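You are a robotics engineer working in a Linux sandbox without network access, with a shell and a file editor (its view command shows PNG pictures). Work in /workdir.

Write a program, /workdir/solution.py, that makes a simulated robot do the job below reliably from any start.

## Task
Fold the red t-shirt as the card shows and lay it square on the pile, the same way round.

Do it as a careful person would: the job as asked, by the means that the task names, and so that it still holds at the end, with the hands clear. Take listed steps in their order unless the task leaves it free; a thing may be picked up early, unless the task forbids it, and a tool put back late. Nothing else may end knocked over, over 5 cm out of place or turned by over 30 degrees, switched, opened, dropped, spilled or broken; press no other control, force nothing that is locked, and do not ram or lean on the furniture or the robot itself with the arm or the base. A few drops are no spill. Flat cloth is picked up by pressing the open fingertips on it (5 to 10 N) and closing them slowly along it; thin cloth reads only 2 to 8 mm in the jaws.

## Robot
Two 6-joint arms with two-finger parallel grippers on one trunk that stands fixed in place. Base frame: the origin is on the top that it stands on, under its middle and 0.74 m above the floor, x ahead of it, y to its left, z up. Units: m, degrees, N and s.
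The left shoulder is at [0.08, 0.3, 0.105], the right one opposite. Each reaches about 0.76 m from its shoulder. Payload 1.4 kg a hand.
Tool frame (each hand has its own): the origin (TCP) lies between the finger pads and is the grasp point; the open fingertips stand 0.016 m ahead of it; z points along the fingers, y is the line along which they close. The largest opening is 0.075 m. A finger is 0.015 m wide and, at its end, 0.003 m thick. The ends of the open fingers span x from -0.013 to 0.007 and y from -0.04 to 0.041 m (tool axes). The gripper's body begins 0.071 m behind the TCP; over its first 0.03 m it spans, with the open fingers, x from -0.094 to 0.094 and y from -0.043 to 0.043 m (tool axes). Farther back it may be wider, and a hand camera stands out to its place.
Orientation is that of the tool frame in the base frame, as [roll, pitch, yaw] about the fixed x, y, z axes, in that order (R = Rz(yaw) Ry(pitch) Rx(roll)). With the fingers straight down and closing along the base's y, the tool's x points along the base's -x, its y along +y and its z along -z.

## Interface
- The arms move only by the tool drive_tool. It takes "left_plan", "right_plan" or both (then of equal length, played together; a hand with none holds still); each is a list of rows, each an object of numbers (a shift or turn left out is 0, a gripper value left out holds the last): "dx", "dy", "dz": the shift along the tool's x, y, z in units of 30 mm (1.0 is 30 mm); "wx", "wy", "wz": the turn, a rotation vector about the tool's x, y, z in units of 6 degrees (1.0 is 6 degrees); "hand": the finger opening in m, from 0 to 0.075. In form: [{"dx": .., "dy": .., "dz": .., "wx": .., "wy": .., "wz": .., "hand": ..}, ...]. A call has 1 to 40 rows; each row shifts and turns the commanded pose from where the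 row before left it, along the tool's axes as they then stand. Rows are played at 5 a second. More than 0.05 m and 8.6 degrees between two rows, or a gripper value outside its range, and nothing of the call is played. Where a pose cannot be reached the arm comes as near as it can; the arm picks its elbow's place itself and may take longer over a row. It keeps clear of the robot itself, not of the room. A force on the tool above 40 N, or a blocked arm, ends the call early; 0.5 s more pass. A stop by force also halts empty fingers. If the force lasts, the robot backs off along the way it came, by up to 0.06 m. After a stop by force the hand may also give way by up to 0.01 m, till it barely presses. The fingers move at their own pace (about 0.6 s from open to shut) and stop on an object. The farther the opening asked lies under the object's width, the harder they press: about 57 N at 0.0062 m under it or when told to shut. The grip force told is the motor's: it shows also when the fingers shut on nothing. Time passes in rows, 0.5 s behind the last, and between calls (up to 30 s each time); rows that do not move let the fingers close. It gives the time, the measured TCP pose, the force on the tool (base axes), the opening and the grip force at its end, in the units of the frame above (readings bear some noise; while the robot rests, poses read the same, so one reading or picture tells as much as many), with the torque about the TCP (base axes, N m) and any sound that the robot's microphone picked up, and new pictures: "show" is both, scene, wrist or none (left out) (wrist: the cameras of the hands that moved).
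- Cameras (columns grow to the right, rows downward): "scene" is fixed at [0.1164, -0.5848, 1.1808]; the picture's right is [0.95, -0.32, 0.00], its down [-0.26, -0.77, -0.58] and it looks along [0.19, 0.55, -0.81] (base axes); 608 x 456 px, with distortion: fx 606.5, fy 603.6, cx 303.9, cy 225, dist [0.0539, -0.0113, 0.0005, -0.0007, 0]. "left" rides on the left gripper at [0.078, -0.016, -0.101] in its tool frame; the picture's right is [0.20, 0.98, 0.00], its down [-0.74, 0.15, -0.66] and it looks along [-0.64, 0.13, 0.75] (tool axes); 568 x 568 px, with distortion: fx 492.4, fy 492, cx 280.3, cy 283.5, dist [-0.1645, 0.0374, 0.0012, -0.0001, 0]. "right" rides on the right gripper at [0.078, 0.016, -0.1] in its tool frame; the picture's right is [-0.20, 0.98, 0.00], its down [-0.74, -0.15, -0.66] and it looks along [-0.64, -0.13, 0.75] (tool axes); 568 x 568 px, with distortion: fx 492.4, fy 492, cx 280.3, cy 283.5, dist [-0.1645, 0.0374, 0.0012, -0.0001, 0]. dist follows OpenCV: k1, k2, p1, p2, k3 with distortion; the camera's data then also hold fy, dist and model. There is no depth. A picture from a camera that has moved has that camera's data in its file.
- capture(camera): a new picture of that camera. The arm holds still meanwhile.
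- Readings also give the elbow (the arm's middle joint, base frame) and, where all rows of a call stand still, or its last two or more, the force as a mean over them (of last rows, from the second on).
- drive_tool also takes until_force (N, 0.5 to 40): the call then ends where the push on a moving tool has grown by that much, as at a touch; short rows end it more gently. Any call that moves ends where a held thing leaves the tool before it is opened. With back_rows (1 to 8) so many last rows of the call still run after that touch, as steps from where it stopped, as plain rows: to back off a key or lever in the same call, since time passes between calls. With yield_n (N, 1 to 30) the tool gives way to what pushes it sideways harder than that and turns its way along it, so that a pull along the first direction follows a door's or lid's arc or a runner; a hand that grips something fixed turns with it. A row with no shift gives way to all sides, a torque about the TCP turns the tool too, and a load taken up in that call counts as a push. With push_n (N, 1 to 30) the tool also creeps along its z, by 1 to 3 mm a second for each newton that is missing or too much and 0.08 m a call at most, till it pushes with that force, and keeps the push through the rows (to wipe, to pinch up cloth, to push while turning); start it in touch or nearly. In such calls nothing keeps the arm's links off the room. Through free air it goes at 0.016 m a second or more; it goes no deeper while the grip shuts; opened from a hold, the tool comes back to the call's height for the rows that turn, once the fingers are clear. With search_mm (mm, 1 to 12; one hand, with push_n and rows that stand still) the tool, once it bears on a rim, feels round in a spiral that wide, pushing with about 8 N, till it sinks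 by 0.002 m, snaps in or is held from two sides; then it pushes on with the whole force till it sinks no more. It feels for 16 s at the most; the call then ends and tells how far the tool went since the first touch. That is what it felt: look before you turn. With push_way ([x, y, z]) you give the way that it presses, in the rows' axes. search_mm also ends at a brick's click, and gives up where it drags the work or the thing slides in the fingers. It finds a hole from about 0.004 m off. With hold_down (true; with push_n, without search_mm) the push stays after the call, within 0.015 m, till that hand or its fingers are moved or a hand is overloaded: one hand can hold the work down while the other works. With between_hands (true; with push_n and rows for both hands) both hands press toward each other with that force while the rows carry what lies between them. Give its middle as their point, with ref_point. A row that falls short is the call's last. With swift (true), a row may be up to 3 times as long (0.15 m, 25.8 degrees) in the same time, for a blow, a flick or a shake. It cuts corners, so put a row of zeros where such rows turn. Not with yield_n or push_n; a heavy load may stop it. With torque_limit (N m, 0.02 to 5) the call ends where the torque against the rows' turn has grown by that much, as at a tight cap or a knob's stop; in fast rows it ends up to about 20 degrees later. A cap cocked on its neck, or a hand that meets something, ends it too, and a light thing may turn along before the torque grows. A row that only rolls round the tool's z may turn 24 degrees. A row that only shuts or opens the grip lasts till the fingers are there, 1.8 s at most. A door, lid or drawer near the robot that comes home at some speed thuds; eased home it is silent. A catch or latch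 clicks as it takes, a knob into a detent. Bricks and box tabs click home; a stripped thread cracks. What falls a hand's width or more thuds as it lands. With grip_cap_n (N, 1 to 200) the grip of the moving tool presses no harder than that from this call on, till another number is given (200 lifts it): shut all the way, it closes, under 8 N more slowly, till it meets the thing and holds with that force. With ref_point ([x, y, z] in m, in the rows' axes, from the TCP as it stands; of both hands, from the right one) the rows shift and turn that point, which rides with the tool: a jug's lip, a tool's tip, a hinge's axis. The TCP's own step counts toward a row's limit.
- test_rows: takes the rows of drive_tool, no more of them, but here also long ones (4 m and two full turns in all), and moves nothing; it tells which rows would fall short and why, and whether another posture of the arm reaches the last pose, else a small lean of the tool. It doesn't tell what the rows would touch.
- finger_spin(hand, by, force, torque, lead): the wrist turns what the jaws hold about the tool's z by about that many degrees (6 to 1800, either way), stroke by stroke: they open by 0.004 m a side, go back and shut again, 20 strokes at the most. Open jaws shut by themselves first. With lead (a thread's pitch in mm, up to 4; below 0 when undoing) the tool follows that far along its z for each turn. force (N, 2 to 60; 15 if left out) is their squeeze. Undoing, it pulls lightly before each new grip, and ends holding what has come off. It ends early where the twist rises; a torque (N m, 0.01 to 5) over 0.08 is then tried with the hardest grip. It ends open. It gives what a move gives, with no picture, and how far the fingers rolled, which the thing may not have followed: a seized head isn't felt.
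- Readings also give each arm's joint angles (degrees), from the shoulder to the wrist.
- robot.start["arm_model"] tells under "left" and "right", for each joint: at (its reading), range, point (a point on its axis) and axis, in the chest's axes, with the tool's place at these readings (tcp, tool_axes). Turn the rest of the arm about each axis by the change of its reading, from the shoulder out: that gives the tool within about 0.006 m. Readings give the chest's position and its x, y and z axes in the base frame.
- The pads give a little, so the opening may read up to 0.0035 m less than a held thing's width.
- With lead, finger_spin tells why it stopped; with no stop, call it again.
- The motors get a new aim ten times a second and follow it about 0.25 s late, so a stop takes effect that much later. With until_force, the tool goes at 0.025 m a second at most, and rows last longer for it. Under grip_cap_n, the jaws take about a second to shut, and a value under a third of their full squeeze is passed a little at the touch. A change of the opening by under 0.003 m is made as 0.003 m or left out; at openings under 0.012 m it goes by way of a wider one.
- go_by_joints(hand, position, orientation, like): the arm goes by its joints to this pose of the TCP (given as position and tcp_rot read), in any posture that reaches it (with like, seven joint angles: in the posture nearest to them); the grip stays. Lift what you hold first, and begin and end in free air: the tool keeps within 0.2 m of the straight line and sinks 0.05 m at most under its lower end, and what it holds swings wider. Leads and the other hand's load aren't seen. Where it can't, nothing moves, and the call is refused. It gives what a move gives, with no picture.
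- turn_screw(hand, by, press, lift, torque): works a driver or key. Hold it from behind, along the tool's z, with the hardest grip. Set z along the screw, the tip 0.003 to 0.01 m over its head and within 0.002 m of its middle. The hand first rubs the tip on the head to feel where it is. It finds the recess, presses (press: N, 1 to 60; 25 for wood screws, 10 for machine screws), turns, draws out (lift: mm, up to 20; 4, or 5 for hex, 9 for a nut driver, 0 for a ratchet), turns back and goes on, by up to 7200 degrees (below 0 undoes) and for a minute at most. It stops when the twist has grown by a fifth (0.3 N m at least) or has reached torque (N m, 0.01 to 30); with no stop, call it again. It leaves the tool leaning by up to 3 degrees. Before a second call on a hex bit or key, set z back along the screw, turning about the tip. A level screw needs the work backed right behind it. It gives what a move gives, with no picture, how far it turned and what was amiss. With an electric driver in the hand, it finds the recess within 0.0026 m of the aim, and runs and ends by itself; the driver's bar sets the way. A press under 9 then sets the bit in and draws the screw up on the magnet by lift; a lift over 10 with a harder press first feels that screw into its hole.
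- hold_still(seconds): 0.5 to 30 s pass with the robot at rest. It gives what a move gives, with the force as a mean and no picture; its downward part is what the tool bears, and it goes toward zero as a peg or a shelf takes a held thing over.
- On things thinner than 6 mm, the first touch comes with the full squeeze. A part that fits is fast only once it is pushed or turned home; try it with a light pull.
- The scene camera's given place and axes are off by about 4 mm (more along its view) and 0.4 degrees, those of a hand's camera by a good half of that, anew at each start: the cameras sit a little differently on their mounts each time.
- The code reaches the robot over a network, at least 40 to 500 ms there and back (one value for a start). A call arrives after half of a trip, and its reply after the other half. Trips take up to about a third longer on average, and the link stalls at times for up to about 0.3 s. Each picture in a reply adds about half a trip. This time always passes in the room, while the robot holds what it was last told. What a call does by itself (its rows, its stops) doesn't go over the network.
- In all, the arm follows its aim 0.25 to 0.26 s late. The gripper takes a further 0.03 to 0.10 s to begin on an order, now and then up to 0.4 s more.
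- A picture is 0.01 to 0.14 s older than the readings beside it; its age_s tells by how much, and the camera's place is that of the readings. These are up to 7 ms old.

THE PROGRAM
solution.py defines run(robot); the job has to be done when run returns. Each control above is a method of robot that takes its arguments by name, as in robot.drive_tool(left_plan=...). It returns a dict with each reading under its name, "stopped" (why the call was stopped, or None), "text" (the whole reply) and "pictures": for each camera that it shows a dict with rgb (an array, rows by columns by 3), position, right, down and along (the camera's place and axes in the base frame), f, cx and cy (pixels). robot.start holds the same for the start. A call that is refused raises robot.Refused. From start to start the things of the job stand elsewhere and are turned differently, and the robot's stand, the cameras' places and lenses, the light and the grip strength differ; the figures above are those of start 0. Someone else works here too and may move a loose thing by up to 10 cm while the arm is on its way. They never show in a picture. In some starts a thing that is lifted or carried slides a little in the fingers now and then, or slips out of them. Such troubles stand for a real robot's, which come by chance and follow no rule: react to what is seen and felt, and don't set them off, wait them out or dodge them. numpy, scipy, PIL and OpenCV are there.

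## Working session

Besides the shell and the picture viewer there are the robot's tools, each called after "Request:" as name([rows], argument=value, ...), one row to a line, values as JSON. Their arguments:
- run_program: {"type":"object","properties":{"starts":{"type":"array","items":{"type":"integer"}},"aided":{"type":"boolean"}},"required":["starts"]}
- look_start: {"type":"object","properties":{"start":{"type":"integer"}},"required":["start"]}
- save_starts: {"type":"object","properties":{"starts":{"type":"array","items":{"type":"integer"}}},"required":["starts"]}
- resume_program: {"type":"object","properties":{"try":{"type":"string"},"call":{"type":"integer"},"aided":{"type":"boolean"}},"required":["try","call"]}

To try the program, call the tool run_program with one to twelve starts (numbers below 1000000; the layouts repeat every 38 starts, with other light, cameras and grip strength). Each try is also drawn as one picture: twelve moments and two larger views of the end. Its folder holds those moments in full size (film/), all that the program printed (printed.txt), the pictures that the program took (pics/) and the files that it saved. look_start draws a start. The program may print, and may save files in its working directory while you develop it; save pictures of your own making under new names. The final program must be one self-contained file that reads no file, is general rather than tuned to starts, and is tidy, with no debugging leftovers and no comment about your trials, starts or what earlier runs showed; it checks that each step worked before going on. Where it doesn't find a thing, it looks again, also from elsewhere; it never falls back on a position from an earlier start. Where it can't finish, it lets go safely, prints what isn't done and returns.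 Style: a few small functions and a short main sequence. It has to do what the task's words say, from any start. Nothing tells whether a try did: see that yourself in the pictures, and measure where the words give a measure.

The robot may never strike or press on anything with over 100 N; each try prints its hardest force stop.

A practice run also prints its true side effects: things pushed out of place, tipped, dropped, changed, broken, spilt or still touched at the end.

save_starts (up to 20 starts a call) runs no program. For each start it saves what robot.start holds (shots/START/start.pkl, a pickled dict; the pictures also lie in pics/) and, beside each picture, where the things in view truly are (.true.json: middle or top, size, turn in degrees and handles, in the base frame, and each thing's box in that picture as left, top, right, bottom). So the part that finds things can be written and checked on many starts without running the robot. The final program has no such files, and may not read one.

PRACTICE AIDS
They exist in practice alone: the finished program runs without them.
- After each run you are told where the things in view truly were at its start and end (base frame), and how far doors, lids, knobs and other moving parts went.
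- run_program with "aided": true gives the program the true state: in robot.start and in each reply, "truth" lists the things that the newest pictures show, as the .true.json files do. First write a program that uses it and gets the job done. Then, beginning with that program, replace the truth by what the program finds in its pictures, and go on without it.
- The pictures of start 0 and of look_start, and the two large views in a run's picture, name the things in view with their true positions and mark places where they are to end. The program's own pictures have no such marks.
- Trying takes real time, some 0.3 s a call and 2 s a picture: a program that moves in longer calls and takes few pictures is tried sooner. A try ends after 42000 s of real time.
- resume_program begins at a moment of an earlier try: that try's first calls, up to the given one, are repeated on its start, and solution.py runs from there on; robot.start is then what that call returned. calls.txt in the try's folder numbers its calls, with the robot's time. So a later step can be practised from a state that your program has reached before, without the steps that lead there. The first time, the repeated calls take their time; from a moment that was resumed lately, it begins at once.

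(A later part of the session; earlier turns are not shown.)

```bash
cd /workdir/dev; ls; wc -l parts/*.py; cat parts/a_base.py parts/b_cal.py
```

```text
E3.py
E4.py
__pycache__
all4.sh
c10.py
c11.py
c12.py
c13.py
c4.py
c5.py
c6.py
c7.py
c8.py
c9.py
cal.py
cal2.py
cal3.py
col.py
d1.py
d2.py
d3.py
dry.py
ed.py
edges.py
ev.py
ex.py
fake.py
fk2.py
fk3.py
fk4.py
harness.py
hf.py
job.py
k3.py
kin.py
kin2.py
lay.py
ld.py
lib.py
lv.py
m3.py
mot.py
mot2.py
old1
parts
place.py
plan.py
pr.py
pr2.py
rm.py
rp.py
rz.py
see.py
sp.py
sq.py
sv.py
t1.py
t10.py
t11.py
t12.py
t13.py
t14.py
t15.py
t16.py
t17.py
t18.py
t19.py
t2.py
t20.py
t21.py
t22.py
t23.py
t24.py
t25.py
t26.py
t27.py
t28.py
t29.py
t3.py
t30.py
t31.py
t32.py
t33.py
t34.py
t35.py
t36.py
t4.py
t40.py
t41.py
t42.py
t43.py
t44.py
t45.py
t46.py
t47.py
t48.py
t5.py
t6.py
t7.py
t8.py
t9.py
tp.py
troom.py
tv.py
util.py
vw.py
x_end.py
x_full.py
x_half.py
x_log.py
x_percept.py
x_pile.py
x_res.py
x_short.py
  395 parts/a_base.py
  127 parts/b_cal.py
  172 parts/c_see.py
  114 parts/d_room.py
  178 parts/e_plan.py
  332 parts/f_shirt.py
  175 parts/g_moves.py
  265 parts/h_job.py
 1758 total
"""Fold the red t-shirt as the card shows and lay it square on the pile, the same way round.

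Units are metres and degrees. A pose on the table is (x, y, angle). A shirt's frame has its origin in the middle
of the neck line and its x axis from the hem to the collar; a folded shirt's origin is its middle.
"""
import re
from contextlib import contextmanager, suppress
from dataclasses import dataclass

import cv2
import numpy as np
from scipy import ndimage
from scipy.spatial import cKDTree
from scipy.spatial.transform import Rotation

UP = np.array([0, 0, 1.0])
ATTEMPTS = 6


class Failed(Exception):
    """A step did not leave the shirt as it should."""


class Missed(Failed):
    """A step did not get hold of the shirt, which still lies as it did."""


# ---------------------------------------------------------------------------------------------------- geometry

def vec(x, y=0.0, z=0.0):
    return np.array([x, y, z], float)


def dot(a, b):
    return (a * b).sum(-1)


def norm(v):
    return np.linalg.norm(v, axis=-1)


def unit(v):
    return v / np.maximum(norm(v), 1e-9)[..., None]


def level(v):
    return v * [1, 1, 0]


def wrap(angle):
    return (angle + 180) % 360 - 180


def toward(angle):
    a = np.radians(angle)
    return np.stack([np.cos(a), np.sin(a), np.zeros_like(a)], -1)


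def bearing(v):
    return np.degrees(np.arctan2(v[..., 1], v[..., 0]))


def turn(axis, angle=1.0):
    v = np.asarray(axis) * np.radians(angle)[..., None]
    return Rotation.from_rotvec(v.reshape(-1, 3)).as_matrix().reshape(v.shape[:-1] + (3, 3))


def put(pose, points):
    """Points given in the frame of a pose (or of many poses), in the base frame."""
    p = np.asarray(points, float)
    g = np.reshape(pose, np.shape(pose)[:-1] + (1,) * (p.ndim - 1) + (3,))
    c, s = np.cos(np.radians(g[..., 2])), np.sin(np.radians(g[..., 2]))
    x, y = g[..., 0] + c * p[..., 0] - s * p[..., 1], g[..., 1] + s * p[..., 0] + c * p[..., 1]
    return np.stack([x, y, 0 * x + (p[..., 2] if p.shape[-1] == 3 else 0)], -1)


def local(pose, points):
    """Points of the base frame, in the frame of a pose."""
    return put((0, 0, -pose[2]), points[..., :2] - pose[:2])


def shifted(pose, x, y=0.0, angle=0.0):
    return np.r_[put(pose, (x, y))[:2], wrap(pose[2] + angle)]


def off_line(p, a, b):
    """Distance of p from the segment ab."""
    d = b - a
    return norm(p - a - d * np.clip(dot(p - a, d) / (dot(d, d) + 1e-9), 0, 1)[..., None])


def excess(x, scale):
    """A cost that is nil up to zero and rises steeply past scale."""
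    return (np.maximum(x, 0) / scale) ** 3


def grid(*axes):
    return np.stack(np.meshgrid(*axes), -1).reshape(-1, len(axes)).astype(float)


# -------------------------------------------------------------------------------------------------- kinematics

HANDS = ("left", "right")
SIDE = {"left": 1, "right": -1}
BASE = {hand: vec(0.06, 0.3 * SIDE[hand], 0.105) for hand in HANDS}
UPPER_ARM, FOREARM, CRANK = 0.264, 0.2522, 13.76
LOW, HIGH = np.array([-145, -37, 14, -88, -88, -118.0]), np.array([145, 118, 175, 88, 88, 118.0])
TIP = vec(-0.003, 0, 0.016)
HAND_BALLS = np.array([(0, y, -0.016, 0.015) for y in (-0.025, 0.025)]
                      + [(-0.007, y, -0.056, 0.025) for y in (-0.025, 0.025)]
                      + [(x, y, -0.101, 0.02) for x in (-0.075, -0.027, 0.023, 0.081) for y in (-0.025, 0.025)]
                      + [(0.085, 0, -0.121, 0.03), (-0.041, 0, -0.141, 0.035), (-0.041, 0, -0.181, 0.035)])
RADII = np.array([0.02, 0.02, 0.027, 0.027] + [0.02] * 4 + [0.016] * 4 + [0.025, 0.033, 0.037]
                 + [0.04, 0.035, 0.05, 0.042, 0.04, 0.04, 0.042, 0.056, 0.04, 0.04, 0.042, 0.055, 0.045])


def tool(yaw, tilt=0.0):
    """Orientation with the fingers down, closing across yaw and tilted toward it."""
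    return turn(UP, yaw) @ turn([0, -1, 0], tilt) @ np.diag([-1.0, 1, -1])


def chain(hand, q):
    """Fingertip place, tool axes, and (shoulder, elbow, forearm end, wrist, wrist axis, elbow axis)."""
    out, across = toward(q[..., 0]), toward(q[..., 0] + 90)
    _, lift, bend, pitch, swing, roll = np.moveaxis(np.radians(q), -1, 0)[..., None]

    def link(angle):
        return np.sin(angle) * out + np.cos(angle) * UP

    slope = lift + bend + pitch
    shoulder = BASE[hand] + 0.02 * out
    elbow = shoulder + UPPER_ARM * link(lift)
    end = elbow + FOREARM * link(lift + bend - np.radians(CRANK))
    wrist, normal = end + 0.075 * link(slope), link(slope + np.pi / 2)
    z = np.cos(swing) * link(slope) + np.sin(swing) * across
    x = np.cos(roll) * normal + np.sin(roll) * np.cross(z, normal)
    axes = np.stack([x, np.cross(z, x), z], -1)
    return wrist + 0.181 * z + 0.041 * x, axes, (shoulder, elbow, end, wrist, normal, across)


def joints_for(hand, tip, axes, offset=0.0, counted=6):
    """Joint angles for a fingertip pose, and the margin of the counted joints to the arm's limits."""
    x, z = axes[..., 0], axes[..., 2]
    wrist = tip - 0.181 * z - 0.041 * x - BASE[hand]
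    out, across = toward(bearing(wrist)), toward(bearing(wrist) + 90)
    slope = (np.arctan2(dot(z, out), z[..., 2]) + 0.4 * np.pi) % (2 * np.pi) - 0.4 * np.pi
    normal = np.cos(slope)[..., None] * out - np.sin(slope)[..., None] * UP
    u, v = dot(wrist, out) - 0.02 - 0.075 * np.sin(slope), wrist[..., 2] - 0.075 * np.cos(slope)
    knee = np.arccos(np.clip((u * u + v * v - UPPER_ARM ** 2 - FOREARM ** 2) / (2 * UPPER_ARM * FOREARM), -1, 1))
    lift = np.arctan2(u, v) - np.arctan2(FOREARM * np.sin(knee), UPPER_ARM + FOREARM * np.cos(knee))
    bend = knee + np.radians(CRANK)
    swing = np.arcsin(np.clip(dot(z, across), -1, 1))
    roll = np.arctan2(dot(np.cross(normal, x), z), dot(normal, x))
    q = np.degrees(np.stack([np.radians(bearing(wrist)), lift, bend, slope - lift - bend, swing, roll], -1))
    margin = np.minimum(q - offset - LOW, HIGH - q + offset)[..., :counted].min(-1)
    return q, np.minimum(margin, (UPPER_ARM + FOREARM - np.hypot(u, v)) * 500)


def reach(hand, tip, axes, offset=0.0):
    """Joint angles for a pose, with the tool tilted no more than the arm needs."""
    tilts = np.array(sorted(np.arange(-40, 125.0), key=abs))
    q, margin = joints_for(hand, tip, turn(unit(np.cross(tip - BASE[hand], UP)), tilts) @ axes, offset, 5)
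    return np.clip(q[np.argmax(np.minimum(margin, 4) - np.abs(tilts) / 20)], LOW + offset + 2, HIGH + offset - 2)


def balls(hand, q):
    """Centres of the balls (see RADII) that cover the hand and the arm."""
    tip, axes, (shoulder, elbow, end, wrist, normal, _) = chain(hand, q)
    arm = ([wrist - 0.065 * normal, wrist - 0.05 * normal + (end - wrist) * 2 / 3]
           + [end + (elbow - end) * f for f in np.linspace(0, 1, 6)]
           + [shoulder + (elbow - shoulder) * f for f in (0.75, 0.5, 0.25, 0)] + [BASE[hand] - 0.06 * UP + 0 * tip])
    held = tip[..., None, :] + HAND_BALLS[:, :3] @ np.swapaxes(axes, -1, -2)
    return np.concatenate([held, np.stack(arm, -2)], -2).astype(np.float32)


def gap(a, b):
    """Clearance between the balls of the two arms."""
    a, b = a[..., :26, :], b[..., :26, :]
    square = dot(a, a)[..., None] + dot(b, b)[..., None, :] - 2 * a @ np.swapaxes(b, -1, -2)
    return (np.sqrt(np.abs(square)) - RADII[:26, None] - RADII[:26]).min((-1, -2))


def own_gap(b):
    """Clearance of an arm's balls from the trunk, the arms' feet and its own upper arm."""
    x, y, z = b[..., 0], np.abs(b[..., 1]), b[..., 2]
    trunk = np.minimum(np.hypot(x, y) - 0.016, np.sqrt(x * x + y * y + (z - 0.02) ** 2) - 0.066) - RADII
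    feet = np.sqrt((x - 0.06) ** 2 + (y - np.clip(y, 0.23, 0.37)) ** 2 + z * z) - 0.056 - RADII
    arm = norm(b[..., :15, None, :] - b[..., None, -5:, :]) - RADII[:15, None] - RADII[-5:]
    return np.min([trunk.min(-1), feet[..., :15].min(-1), arm.min((-1, -2))], 0)


def levers(hand, q, back=0.0):
    """Each joint's lever for a downward force at the fingertips, or a little back from them."""
    tip, axes, (shoulder, elbow, end, wrist, normal, across) = chain(hand, q)
    pivots = ((shoulder, UP), (shoulder, across), (elbow, across), (end, across), (wrist, -normal), (wrist, axes[:, 2]))
    point = tip + (wrist + 0.06 * axes[:, 2] - tip) * back
    return np.array([dot(np.cross(point - origin, -UP), axis) for origin, axis in pivots])


def sag(hand, q):
    """How far the joints give under the hand's weight, unseen by their motors."""
    return levers(hand, q, 1.0) * [0, 1.8 * np.sin(np.radians(q[0])) ** 2, 0, 3.6, 10.8, 0]


def posed(hand, q, errors):
    """True fingertip pose at the read joint angles q."""
    tip, axes, _ = chain(hand, q + errors[:6] + sag(hand, q))
    return tip + vec(*errors[12:]), axes


# ------------------------------------------------------------------------------------------------------ motion

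FRICTION = np.array([0.4, 0.9, 0.6, 0.6, 0.55, 0.45])
PLAY = np.array([0.14, 0.03, 0.03, 0.05, 0.07, 0.11])
STIFFNESS = np.array([80, 80, 80, 30, 10, 10.0])
PARKED = np.array([0, -35, 110, 75, 0, 0.0])


@dataclass
class Step:
    """goals gives each hand joint angles, a (tip, axes) pair to go to in a line, or None to stay.

    opening is one for all of these hands, or one for each.
    """
    goals: dict
    opening: float = None
    speed: float = 0.25
    spin: float = 80
    rows: int = 0
    press: float = 0


class Arms:
    """Drives both arms to true poses, making up for the joints' friction, give and calibration errors."""

    def __init__(self, robot):
        self.robot, self.reply, self.room, self.adrift = robot, robot.start, None, set()
        self.q, self.sent, self.way, self.push, self.optics = {}, {}, {}, {}, {}
        self.errors = {hand: np.zeros(14) for hand in HANDS}
        for hand in HANDS:
            self.sync(hand)

    def read(self, hand):
        return (np.delete(self.reply[hand + "_joint angles"], 2) - [0, 0, 0, 0, 90, 0]) * signs(hand)

    def sync(self, hand):
        self.q[hand], self.way[hand], self.push[hand] = self.read(hand), np.zeros(6), 0.0
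        self.sent[hand] = chain(hand, self.q[hand])[:2]

    def angles(self, hand):
        return self.read(hand) - PLAY * self.way[hand]

    def pose(self, hand):
        return posed(hand, self.angles(hand), self.errors[hand])

    def span(self):
        return norm(self.pose("left")[0] - self.pose("right")[0])

    def holds(self, hand):
        return 0.001 < self.reply[hand + "_opening"] and self.reply[hand + "_grasp_force"] > 5

    def solve(self, hand, tip, axes):
        q = reach(hand, tip - vec(*self.errors[hand][12:]), axes, self.errors[hand][:6])
        return q - self.errors[hand][:6] - sag(hand, q)

    def path(self, hand, goal):
        """Joint angles as a function of the share of the way to the goal."""
        q = self.q[hand]
        if not isinstance(goal, tuple):
            return lambda share: q + (np.clip(goal, LOW + 1, HIGH - 1) - q) * share
        tip, axes = posed(hand, q, self.errors[hand])
        end = posed(hand, self.solve(hand, *goal), self.errors[hand])[1]
        swing = Rotation.from_matrix(end @ axes.T).as_rotvec(degrees=True)
        return lambda share: self.solve(hand, tip + (goal[0] - tip) * share, turn(swing, share) @ axes)

    def command(self, hand, q):
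        """The pose to command so that the joints come to rest at q."""
        give = np.degrees(self.push[hand] * levers(hand, q) / STIFFNESS)
        return chain(hand, q + FRICTION * self.way[hand] + give)[:2]

    def aims(self, step, hands):
        """Yields, row by row, the pose and the opening that each hand is told during a step."""
        paths = {hand: self.path(hand, goal) for hand, goal in step.goals.items() if goal is not None}
        count = max([step.rows or rows_needed(hand, path, step) for hand, path in paths.items()], default=1)
        openings = dict(zip(step.goals, np.broadcast_to(step.opening, len(step.goals))))
        for i in range(count):
            for hand, path in paths.items():
                q = path((i + 1) / count)
                self.way[hand] = np.clip(self.way[hand] + (q - self.q[hand]) / 0.7, -1, 1)
                self.push[hand] += (step.press - self.push[hand]) / (count - i)
                self.q[hand] = q
            yield {hand: (*self.command(hand, self.q[hand]), openings.pop(hand, None)) for hand in hands}

    def give_up(self, trouble):
        for hand in HANDS:
            self.sync(hand)
        self.adrift = set(HANDS)
        raise Failed(trouble)

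    def play(self, aims, show):
        """Plays aims in one call, which a row that falls short ends; returns how many were played."""
        plans = {hand + "_plan": rows_for(self.sent[hand], [aim[hand] for aim in aims]) for hand in aims[0]}
        swift = any(too_long(row) for rows in plans.values() for row in rows)
        try:
            self.reply = self.robot.drive_tool(**plans, swift=swift, show=show)
        except self.robot.Refused as refusal:
            self.give_up(str(refusal))
        if self.reply["stopped"]:
            self.give_up(self.reply["stopped"])
        short = dict(re.findall(r"(left|right) hand out of reach.*?row (\d+)", self.reply["text"]))
        played = min(map(int, short.values()), default=len(aims))
        for hand, aim in aims[played - 1].items():
            self.sent[hand] = self.command(hand, self.read(hand)) if hand in short else aim[:2]
        self.adrift.update(short)
        return played

    def go(self, *steps, show="none"):
        """Plays the steps; raises Failed if the arms did not get to their end."""
        hands = [hand for hand in HANDS if any(hand in step.goals for step in steps)]
        aims = [aim for step in steps for aim in self.aims(step, hands)]
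        while aims:
            aims = aims[self.play(aims[:40], show):]
        if any(norm(chain(hand, self.q[hand])[0] - self.sent[hand][0]) > 0.05 for hand in self.adrift):
            self.give_up("a pose was out of reach")

    def anchor(self, hand):
        """Sets the hand's command anew, as rows only shift it."""
        tip, axes = self.sent[hand]
        like = np.insert(self.q[hand] * signs(hand) + [0, 0, 0, 0, 90, 0], 2, 0)
        with suppress(self.robot.Refused):
            self.reply = self.robot.go_by_joints(
                hand=hand, position=(tip - axes @ TIP).tolist(), like=like.tolist(),
                orientation=Rotation.from_matrix(axes).as_euler("xyz", degrees=True).tolist())
            self.adrift.remove(hand)

    def travel(self, goals, opening=None, show="none"):
        """Goes to joint angles, round the things of the room once that is known."""
        vias = [detours(self.room, self.q, goals)] if self.room else []
        self.go(*[Step(stage, opening) for stage in vias + [goals]], show=show)

    def park(self, hands=HANDS):
        self.travel(dict.fromkeys(hands, PARKED), 0.075)
        for hand in sorted(self.adrift.intersection(hands)):
            self.anchor(hand)

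    def view(self, hand):
        """The hand's newest picture with the camera's true place."""
        picture = self.reply["pictures"][hand]
        tip, axes = chain(hand, self.read(hand))[:2]
        camera = np.array([picture["right"], picture["down"], picture["along"]]).T
        return self.placed({**picture, "hand": hand, "q": self.angles(hand),
                            "mount": (axes.T @ (picture["position"] - tip), axes.T @ camera)})

    def placed(self, view):
        eye, axes = camera_pose(view, self.errors[view["hand"]])
        return {**view, "eye": eye, "axes": axes, **self.optics.get(view["hand"], {})}

    def tour(self, hand, postures):
        """Takes a picture at each posture and parks the arm again."""
        views = []
        for q in postures:
            self.travel({hand: q}, show="wrist")
            views.append(self.view(hand))
        self.park([hand])
        return views


def signs(hand):
    return np.array([-SIDE[hand], 1, 1, 1, SIDE[hand], -SIDE[hand]])


def rows_for(start, aims):
    """The rows of drive_tool that take a hand's command from its start through the aims."""
    rows = []
    for (tip, axes, *_), (new_tip, new_axes, opening) in zip([start] + aims, aims):
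        shift = axes.T @ (new_tip - new_axes @ TIP - tip) + TIP
        numbers = np.r_[shift / 0.03, Rotation.from_matrix(axes.T @ new_axes).as_rotvec(degrees=True) / 6]
        rows.append(dict(zip(("dx", "dy", "dz", "wx", "wy", "wz"), numbers.tolist())))
        if opening is not None:
            rows[-1]["hand"] = float(opening)
    return rows


def rows_needed(hand, path, step):
    tips, axes, _ = chain(hand, np.array([path(share) for share in np.linspace(0, 1, 7)]))
    turns = np.degrees(Rotation.from_matrix(np.swapaxes(axes[:-1], 1, 2) @ axes[1:]).magnitude())
    seconds = 6 * max(norm(np.diff(tips, axis=0)).max() / step.speed, turns.max() / step.spin)
    return max(1, int(np.ceil(5 * seconds - 1e-6)))


def too_long(row):
    """Whether a row needs drive_tool's swift mode."""
    return bool(norm([row["dx"], row["dy"], row["dz"]]) > 1.65 or norm([row["wx"], row["wy"], row["wz"]]) > 1.41)


# ------------------------------------------------------------------------------------------------- calibration

# Spread of an arm's errors: six joint offsets, the turn and the shift of its camera, the shift of its foot.
ERROR_SPREAD = np.array([0.5, 0.15, 0.15, 3, 2, 3] + [0.25] * 3 + [0.0015] * 3 + [0.008] * 2)
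TABLE_VIEWS = np.array([[22, -15, 88, 76, -45, -110], [-5, -5, 85, 72, -45, -110], [-12, -25, 95, 78, -45, -110]])
ROOM_VIEWS = np.array([[-19, 3, 85, 66, -27, -80], [0, -15, 83, 78, -59, -100], [4, -13, 101, 76, -10, -90],
                       [14, -29, 95, 74, 14, -97], [7, -27, 86, 78, 11, -87], [14, -28, 83, 79, 34, -101],
                       [-25, -27, 103, 77, 51, -99]])


def mirrored(hand, postures):
    """Postures of the left arm, for either arm."""
    return postures * np.array([SIDE[hand], 1, 1, 1, SIDE[hand], SIDE[hand]], float)


def camera_pose(view, errors):
    tip, axes = posed(view["hand"], view["q"], errors)
    return tip + axes @ (view["mount"][0] + errors[9:12]), axes @ view["mount"][1] @ turn(errors[6:9])


def largest(mask, weight=1.0):
    """The connected part of a mask that has the most weight."""
    labels = ndimage.label(mask)[0]
    return (labels == np.bincount(labels.ravel(), (mask * weight).ravel()).argmax()) & mask


def optics(views):
    """The pixels of a hand's camera that its own dark fingers leave free, and the colour that white has in it."""
    bright = np.percentile([cv2.blur(view["rgb"], (5, 5)).max(2) for view in views], 85, axis=0)
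    bright[-1] = 0
    fingers = np.maximum.accumulate(largest(bright < 0.6 * np.median(bright[:len(bright) // 2])), 0)
    pixels = np.concatenate([view["rgb"][::8, ::8].reshape(-1, 3) for view in views])
    white = np.median(pixels[pixels[:, 1] >= np.percentile(pixels[:, 1], 78)], 0)
    return {"unhidden": cv2.dilate(fingers.astype(np.uint8), np.ones((13, 13))) == 0, "white": white}


def features(view):
    """Rays (in camera axes) and descriptors of a picture's marked spots."""
    grey = cv2.createCLAHE(3, (6, 6)).apply(cv2.GaussianBlur(view["rgb"][..., 0], (0, 0), 0.8))
    spots, marks = cv2.SIFT_create(1500, contrastThreshold=0.012).detectAndCompute(
        grey, 255 * view["unhidden"].astype(np.uint8))
    if len(spots) < 2:
        return np.ones((2, 3)), np.zeros((2, 128), np.float32)
    lens = np.array([[view["f"], 0, view["cx"]], [0, view["fy"], view["cy"]], [0, 0, 1]])
    rays = cv2.undistortPointsIter(np.array([[spot.pt] for spot in spots]), lens, np.array(view["dist"]),
                                   None, None, (3, 20, 1e-9))[:, 0]
    return np.c_[rays, np.ones(len(rays))], np.sqrt(marks / marks.sum(1, keepdims=True))


def matches(views):
    """For each pair of views, their numbers and the rays of the spots that both show."""
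    found, pairs = [features(view) for view in views], []
    for i, (rays, marks) in enumerate(found):
        for j, (other_rays, other_marks) in enumerate(found[:i]):
            likeness = marks @ other_marks.T
            best, second = likeness.argmax(1), np.partition(likeness, -2, 1)[:, -2]
            mutual = likeness.argmax(0)[best] == np.arange(len(best))
            good = mutual & (1 - likeness.max(1) < 0.6 * (1 - second))
            good &= norm(rays - other_rays[best]) > 0.01
            pairs.append((i, j, rays[good], other_rays[best[good]]))
    return pairs


def consistent(pairs):
    """A sample of the matches that agree on one camera motion per pair of views."""
    kept = []
    for i, j, a, b in pairs:
        if len(a) < 12:
            continue
        agree = cv2.findEssentialMat(a[:, :2], b[:, :2], np.eye(3), cv2.RANSAC, 0.999, 0.002)[1]
        if agree is not None and agree.sum() > max(11, len(a) / 2):
            kept += [(i, j, a[k], b[k]) for k in np.random.default_rng(0).permutation(np.flatnonzero(agree))[:50]]
    if len(kept) < 200:
        raise Failed("the cameras show too little to calibrate the arms")
    return [np.array(column) for column in zip(*kept)]


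def fit_errors(views, pairs):
    """The arms' errors that make the rays of matched spots meet."""
    i, j, a, b = consistent(pairs)

    def errors(scaled):
        return dict(zip(HANDS, scaled.reshape(2, -1) * ERROR_SPREAD))

    def misses(scaled):
        eyes, axes = map(np.array, zip(*[camera_pose(view, errors(scaled)[view["hand"]]) for view in views]))
        line, u, w = unit(eyes[j] - eyes[i]), dot(axes[i], a[:, None]), dot(axes[j], b[:, None])
        m, n = np.cross(line, u), np.cross(line, w)
        return dot(m, w) / np.sqrt(dot(m, m) + dot(n, n) + 1e-4) * views[0]["f"]

    scaled, eye = np.zeros(2 * len(ERROR_SPREAD)), np.eye(2 * len(ERROR_SPREAD))
    for round_ in range(10):
        miss = misses(scaled)
        weight = 0.4 / np.sqrt(1 + (miss / max(0.5, 8 / 2 ** round_)) ** 2)
        slopes = np.array([(misses(scaled + 1e-3 * e) - miss) * weight / 1e-3 for e in eye])
        scaled -= np.linalg.solve(slopes @ slopes.T + eye, slopes @ (miss * weight) + scaled)
    return errors(scaled)


def orbit(hand, centre):
    """Postures that show a thing on the table from several sides."""
    side, postures = SIDE[hand], []
    for swing, z, back, tilt in ((-70, .2, .07, 0), (-35, .15, .08, -10), (0, .2, .1, 0), (35, .15, .08, -10),
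                                 (70, .2, .07, 0), (30, .2, .15, 20), (-30, .23, .15, 20)):
        tip = centre - back * toward(bearing(centre - BASE[hand]) + side * swing)
        tip = vec(np.clip(tip[0], 0.19, 0.5), side * np.clip(side * tip[1], -0.15, 0.22), z)
        out = bearing(tip - BASE[hand])
        postures.append(reach(hand, tip, tool(out + np.clip(wrap(bearing(centre - tip) - out), -80, 80), tilt)))
    return postures


def calibrate(arms):
    """Looks round the room and at the shirt, learns the arms' errors, and returns the views and their matches."""
    views = []
    for hand in HANDS:
        views += arms.tour(hand, mirrored(hand, np.r_[TABLE_VIEWS, ROOM_VIEWS]))
        arms.optics[hand] = optics([view for view in views if view["hand"] == hand])
    centre = Shape([arms.placed(view) for view in views], is_red, 0.03, doubt=0.5).centre
    for hand in HANDS:
        views += arms.tour(hand, orbit(hand, centre))
        arms.optics[hand] = optics([view for view in views if view["hand"] == hand])
    views = [arms.placed(view) for view in views]
    pairs = matches(views)
    arms.errors = fit_errors(views, pairs)
    return [arms.placed(view) for view in views], pairs
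```

```bash
cd /workdir/dev; cat parts/c_see.py parts/d_room.py
```

```text
# ------------------------------------------------------------------------------------------------------ vision

CELL, CORNER = 0.002, 0.85
CELLS = np.stack(np.meshgrid(CORNER - CELL * np.arange(475), CORNER - CELL * np.arange(850), [0.0], indexing="ij"),
                 -1)[:, :, 0].astype(np.float32)


def at(chart, points):
    """A table chart's values in the cells under the points."""
    row, column = [np.clip(((CORNER - points[..., k]) / CELL + 0.5).astype(int), 0, chart.shape[k] - 1) for k in (0, 1)]
    return chart[row, column]


def depth_in(mask):
    """Distance of each cell from the mask's border, negative outside."""
    inside, outside = [cv2.distanceTransform(m.astype(np.uint8), cv2.DIST_L2, 5) for m in (mask, ~mask)]
    return (np.maximum(inside - 0.5, 0) - np.maximum(outside - 0.5, 0)) * CELL


def from_above(view, image, z, cells=CELLS):
    """An image of a view, charted onto the level plane at height z."""
    ray = (cells.astype(np.float32) + (z * UP - view["eye"]).astype(np.float32)) @ view["axes"].astype(np.float32)
    x, y = [ray[..., k] / np.maximum(ray[..., 2], 1e-3) for k in (0, 1)]
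    k1, k2, p1, p2, _ = map(float, view["dist"])
    r = np.minimum(x * x + y * y, 1.2)
    bulge = 1 + k1 * r + k2 * r * r
    column = view["cx"] + view["f"] * (x * bulge + 2 * p1 * x * y + p2 * (r + 2 * x * x))
    row = view["cy"] + view["fy"] * (y * bulge + p1 * (r + 2 * y * y) + 2 * p2 * x * y)
    column, row = np.clip([column, row], -2, 2000).astype(np.float32)
    return cv2.remap(image.astype(np.float32), column, row, cv2.INTER_LINEAR)


def tints(view, blur=0.8):
    """Logarithms of red over green, blue over green, and green."""
    shares = (cv2.GaussianBlur(view["rgb"], (0, 0), blur) + np.float32(4)) / np.float32(view["white"] + 4)
    red, green, blue = np.moveaxis(np.log(shares), -1, 0)
    return red - green, blue - green, green


def is_red(view):
    return tints(view)[0] > 0.39


def is_blue(view):
    red, blue, _ = tints(view)
    return (blue - red > 0.35) & (blue > 0.06)


def votes(views, test, z):
    """For each cell, how many views pass the test there and how many fail it."""
    tally = 0
    for view in views:
        passed = test(view)
        tally = tally + from_above(view, np.dstack([passed, ~passed]) & view["unhidden"][..., None], z)
    return tally[..., 0], tally[..., 1]


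def relief(views, cells, levels):
    """For each cell, the level at which the views agree best on the cloth's weave, and how well they do."""
    weaves, scores = [], []
    for view in views:
        red = np.log(view["rgb"][..., 0].astype(np.float32) + 8)
        weave = cv2.GaussianBlur(red, (0, 0), 0.9) - cv2.GaussianBlur(red, (0, 0), 4)
        weave /= np.sqrt(cv2.GaussianBlur(weave ** 2, (0, 0), 5) + 1e-5)
        weaves.append(np.dstack([weave, np.ones_like(weave)]) * view["unhidden"][..., None])
    for z in levels:
        charts = np.array([from_above(view, weave, z, cells) for view, weave in zip(views, weaves)])
        pairs = cv2.GaussianBlur(charts.sum(0) ** 2 - (charts ** 2).sum(0), (0, 0), 6)
        scores.append(pairs[..., 0] / (pairs[..., 1] + 0.6))
    return levels[np.argmax(scores, 0)], np.max(scores, 0)


class Shape:
    """The outline, at height z, of the largest thing that has the tested colour in the views."""

    def __init__(self, views, test, z, doubt=0.0):
        yes, no = votes(views, test, z)
        coloured = ndimage.binary_opening((yes > 0.5) & (no < 0.5 + doubt * yes))
        self.views, self.test, self.z, self.unseen = views, test, z, yes + no < 0.5
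        self.mask = ndimage.binary_fill_holes(largest(coloured, yes))
        if self.mask.sum() * CELL ** 2 < 0.005:
            raise Failed("a shirt was not found")
        self.holes = self.mask & (yes < 0.5) & (no > 0.5)
        self.depth, self.centre = depth_in(self.mask), CELLS[self.mask].mean(0, dtype=float)
        cells = max(cv2.findContours(self.mask.astype(np.uint8), cv2.RETR_EXTERNAL, cv2.CHAIN_APPROX_NONE)[0], key=len)
        self.rim = ndimage.gaussian_filter1d(CELLS[cells[:, 0, 1], cells[:, 0, 0]].astype(float), 1.5, 0, mode="wrap")

    def inside(self, points):
        cells = [(CORNER - points[..., k]) / CELL for k in (0, 1)]
        return ndimage.map_coordinates(self.depth, cells, order=1, mode="nearest")

    def strayed(self, views):
        """The share of the colour that newer views show near the shape, but well outside it."""
        yes = votes(views, self.test, self.z)[0]
        return yes[(-0.13 < self.depth) & (self.depth < -0.03)].sum() / (yes[self.depth > -0.13].sum() + 500)

    def edge(self, point, inward):
        """Where a line through the point, going inward, enters the shape."""
        line = point + np.arange(-0.04, 0.07, 0.001)[:, None] * inward
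        within = self.inside(line) > 0
        if within[0] or not within.any():
            raise Missed("the shirt's edge is not where it should be")
        return line[within.argmax()]

    def extreme(self, pose, direction, x=(-1, 1), y=(-1, 1)):
        """The rim's farthest point in a direction, within the given ranges, all in the frame of a pose."""
        p = local(pose, self.rim)
        p = p[(x[0] < p[:, 0]) & (p[:, 0] < x[1]) & (y[0] < p[:, 1]) & (p[:, 1] < y[1])]
        if not len(p):
            raise Failed("the shirt is not where it should be")
        return p[dot(p, vec(*direction)).argmax()]

    def tips(self, radius=0.03):
        """The rim's corners and the directions in which they point."""
        cells = CELLS[self.mask]
        round_ = [cells[near] for near in cKDTree(cells).query_ball_point(self.rim, radius)]
        share = np.array([len(near) for near in round_]) * CELL ** 2 / (np.pi * radius ** 2)
        share = ndimage.gaussian_filter1d(share, 2, mode="wrap")
        corners = np.flatnonzero((share == ndimage.minimum_filter1d(share, 31, mode="wrap")) & (share < 0.42))
        return self.rim[corners], unit(self.rim[corners] - [round_[k].mean(0) for k in corners])

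    def border(self, pose, side, xs):
        """How far the rim lies from a pose's x axis, on one side of it, at each of xs."""
        return np.array([side * self.extreme(pose, (0, side), x=(x - 0.008, x + 0.008))[1] for x in xs])

    def misfit(self, poses, points, normals, scale=0.007):
        """From 0 where the outline lies on the rim to 1 where it is far outside, and more where it is within."""
        depths = self.inside(put(poses, points + np.array([-0.006, 0.006, 0.018])[:, None, None] * normals))
        misses = (depths[..., :2, :] - [[0.006], [-0.006]]) ** 2
        return (misses / (misses + scale ** 2)).mean((-1, -2)) + 2 * (depths[..., 2, :] > 0).mean(-1)

    def fit(self, outline, near=None, within=(0.1, 0.1, 30)):
        """The pose at which a piece of outline best lies on the rim, and its misfit."""
        points, normals = along(outline)
        if near is None:
            rim, outward = along(self.rim, 0.01)
            k = np.linspace(0, len(points) - 1, 9).astype(int)[1:-1]
            angles = (bearing(outward)[:, None] - bearing(normals[k])).ravel()
            places = np.repeat(rim, len(k), 0) - dot(turn(UP, angles), np.tile(points[k], (len(rim), 1))[:, None])
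            poses = np.c_[places[:, :2], angles]
        else:
            offsets = grid(*[np.linspace(-1, 1, 11)] * 3) * within
            poses = np.c_[put(near, offsets[:, :2])[:, :2], near[2] + offsets[:, 2]]
        middle = points.mean(0)
        poses[:, :2], points = put(poses, middle)[:, :2], points - middle
        poses = poses[np.argsort(self.misfit(poses, points, normals, 0.012))[:12]]
        for size in np.repeat([0.003, 0.0015, 0.0007], 3):
            tried = poses[:, None] + size * grid(*[[0, -1, 1]] * 3) * [1, 1, 400]
            miss = self.misfit(tried, points, normals)
            poses = tried[np.arange(len(poses)), miss.argmin(1)]
        return shifted(poses[miss.min(1).argmin()], *-middle[:2]), miss.min()


def along(corners, step=0.012):
    """Evenly spaced points and outward normals along a line of corners that runs anticlockwise."""
    corners = put((0, 0, 0), corners)
    way = np.r_[0, np.cumsum(norm(np.diff(corners, axis=0)))]
    marks = np.arange(step / 2, way[-1], step)
    behind, points, ahead = [np.stack([np.interp(marks + d, way, c) for c in corners.T], -1)
                             for d in (-step / 2, 0, step / 2)]
    return points, np.cross(unit(ahead - behind), UP)


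def beyond(pose, size, points):
    """How far points lie outside a rectangle; negative within it."""
    return (np.abs(local(pose, points)[..., :2]) - np.divide(size, 2)).max(-1)


def box(length, width):
    return np.array([(1, -1), (1, 1), (-1, 1), (-1, -1), (1, -1)]) * (length / 2, width / 2)


# -------------------------------------------------------------------------------------------------------- room

PILE_SIZE, PILE_TOP, LOW_THING, CARD_HEIGHT = (0.22, 0.18), 0.042, 0.09, 0.27
PILE_OUTLINE = [(-0.104, 0.081), (-0.104, -0.081), (0.09, -0.087), (0.104, -0.05), (0.095, -0.025), (0.092, 0),
                (0.095, 0.025), (0.104, 0.05), (0.09, 0.087), (-0.104, 0.081)]


def cloud(views, pairs):
    """The places in space of the matched spots."""
    points = []
    for i, j, a, b in pairs:
        a, b, base = unit(a @ views[i]["axes"].T), unit(b @ views[j]["axes"].T), views[j]["eye"] - views[i]["eye"]
        normal = np.cross(a, b)
        sine = norm(normal) + 1e-9
        far_a, far_b = [dot(np.cross(base, ray), normal) / sine ** 2 for ray in (b, a)]
        good = (np.abs(normal @ base) < 0.004 * far_a * sine) & (sine > 0.08) & (far_a > 0.1) & (far_b > 0.1)
        points.append(views[i]["eye"] + a[good] * far_a[good, None])
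    points = np.concatenate(points)
    return points[cKDTree(points).query_ball_point(points, 0.025, return_length=True) > 7]


def table_test(views, shirt):
    """A test for the colour that the table has round the shirt, in each hand's camera."""
    ring, colour = (-0.07 < shirt.depth) & (shirt.depth < -0.03), {}
    for hand in HANDS:
        charts = [from_above(view, np.dstack([*tints(view, 2), view["unhidden"] & ~is_red(view)]), 0)[ring]
                  for view in views if view["hand"] == hand]
        colour[hand] = np.median(np.concatenate([chart[chart[:, 3] > 0.99, :3] for chart in charts]), 0)

    def is_table(view):
        red, blue, green = [tint - usual for tint, usual in zip(tints(view, 2), colour[view["hand"]])]
        return (np.abs(red) < 0.15) & (np.abs(blue) < 0.25) & (green > -1.0)

    return is_table


def card_heights(points):
    """A chart of the standing card, a tent whose front is the steep plane that most points lie on."""
    points = points[points[:, 2] < CARD_HEIGHT]
    if len(points) < 50:
        return np.zeros(CELLS.shape[:2])
    a, b, c = points[np.random.default_rng(0).integers(len(points), size=(3, 300))]
    normals = unit(np.cross(b - a, c - a))
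    on = (np.abs(normals @ points.T - dot(normals, a)[:, None]) < 0.008) & (np.abs(np.abs(normals[:, 2:]) - 0.35) < 0.2)
    front = points[on[on.sum(1).argmax()]]
    if len(front) < 50:
        return np.zeros(CELLS.shape[:2])
    normal = np.linalg.svd(front - front.mean(0), full_matrices=False)[2][-1]
    normal *= np.sign(normal[2])
    run = normal[2] / norm(normal[:2])
    foot = np.r_[(front.mean(0) + unit(level(normal)) * run * front[:, 2].mean())[:2], bearing(-normal)]
    left, right = np.percentile(local(foot, front)[:, 1], [0.5, 99.5]) + [-0.035, 0.035]
    x, y, _ = np.moveaxis(local(foot, CELLS), -1, 0)
    heights = np.clip(CARD_HEIGHT - (np.abs(x - CARD_HEIGHT * run) - 0.01) / run, 0, CARD_HEIGHT)
    return heights * ((left < y) & (y < right))


class Room:
    """Charts of the distance to anything but free table (clear), to the card, and to what stands there (space).

    pile is the pile's pose as last known; home is where it belongs, once it has been slid away from there.
    """

    def __init__(self, views, pairs, home):
        shirt, blue = Shape(views, is_red, 0.01, doubt=0.2), Shape(views, is_blue, 0.02, doubt=1)
        yes, no = votes(views, table_test(views, shirt), 0)
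        points = cloud(views, pairs)
        card = card_heights(points[(points[:, 2] > 0.01) & (at(shirt.depth, points) < -0.03)])
        x, y = CELLS[..., 0], np.abs(CELLS[..., 1])
        robot = (np.hypot(x, y) < 0.05) | ((x < 0.1) & (np.abs(y - 0.3) < 0.1))
        free = ((yes > no + 0.5) | (np.maximum(shirt.depth, blue.depth) > -0.03)) & (card == 0) & ~robot
        self.free = largest(depth_in(depth_in(free) > 0.02) > -0.02, shirt.mask + 1e-6)
        hull = cv2.convexHull(cv2.findNonZero(self.free.astype(np.uint8)))
        table = cv2.fillPoly(np.zeros(x.shape, np.uint8), [hull], 1) > 0
        things = table & ~self.free & (no > 1) & (depth_in(robot) < -0.03) & (depth_in(card > 0) < -0.02)
        self.fixed = np.maximum(card, LOW_THING * (things & (blue.depth < -0.06)))
        self.from_card = -depth_in(card > 0) if card.any() else np.ones(x.shape)
        self.pile, self.home = np.r_[blue.centre[:2], 0], home
        self.keep_off(self.pile)

    def keep_off(self, *poses):
        """Charts folded shirts at these poses."""
        under = np.zeros(self.free.shape, bool)
        for pose in poses:
            under |= beyond(pose, PILE_SIZE, CELLS) < 0.015
        height = np.maximum(self.fixed, PILE_TOP * under)[::5, ::5, None]
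        self.space = ndimage.distance_transform_edt(height <= 5 * CELL * np.arange(45), 5 * CELL)
        self.clear = depth_in(self.free & ~under)

    def crowding(self, points, margin):
        """Cost of points that have less than margin of free table round them, summed over the last axis."""
        return ((np.clip(margin - at(self.clear, points), 0, 0.12) / 0.025) ** 2).sum(-1)

    def distance(self, points):
        """How far points in space are from what stands on the table."""
        cells = np.rint((points * [-1, -1, 1] + [CORNER, CORNER, 0]) / (5 * CELL)).astype(int)
        return self.space[tuple(np.moveaxis(np.clip(cells, 0, np.array(self.space.shape) - 1), -1, 0))]

    def brushing(self, tips):
        """Cost of fingertips coming near a thing, or of the cloth that hangs from them passing near the card."""
        cost = excess(0.085 - at(self.from_card, tips), 0.03) + excess(0.06 - self.distance(tips), 0.015)
        return np.minimum(cost, 60)

    def open_spot(self):
        """The roomiest place on the table that lies well within reach."""
        spots = grid(np.arange(0.2, 0.42, 0.01), np.arange(-0.2, 0.2, 0.01), [0])
        return spots[at(self.clear, spots).argmax()]

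    def clearance(self, centres):
        """How far the balls of a hand, without its fingers, and of its arm stay from the table and what is on it."""
        centres = centres[..., 4:24, :]
        return (np.minimum(self.distance(centres), centres[..., 2]) - RADII[4:24]).min(-1)
```

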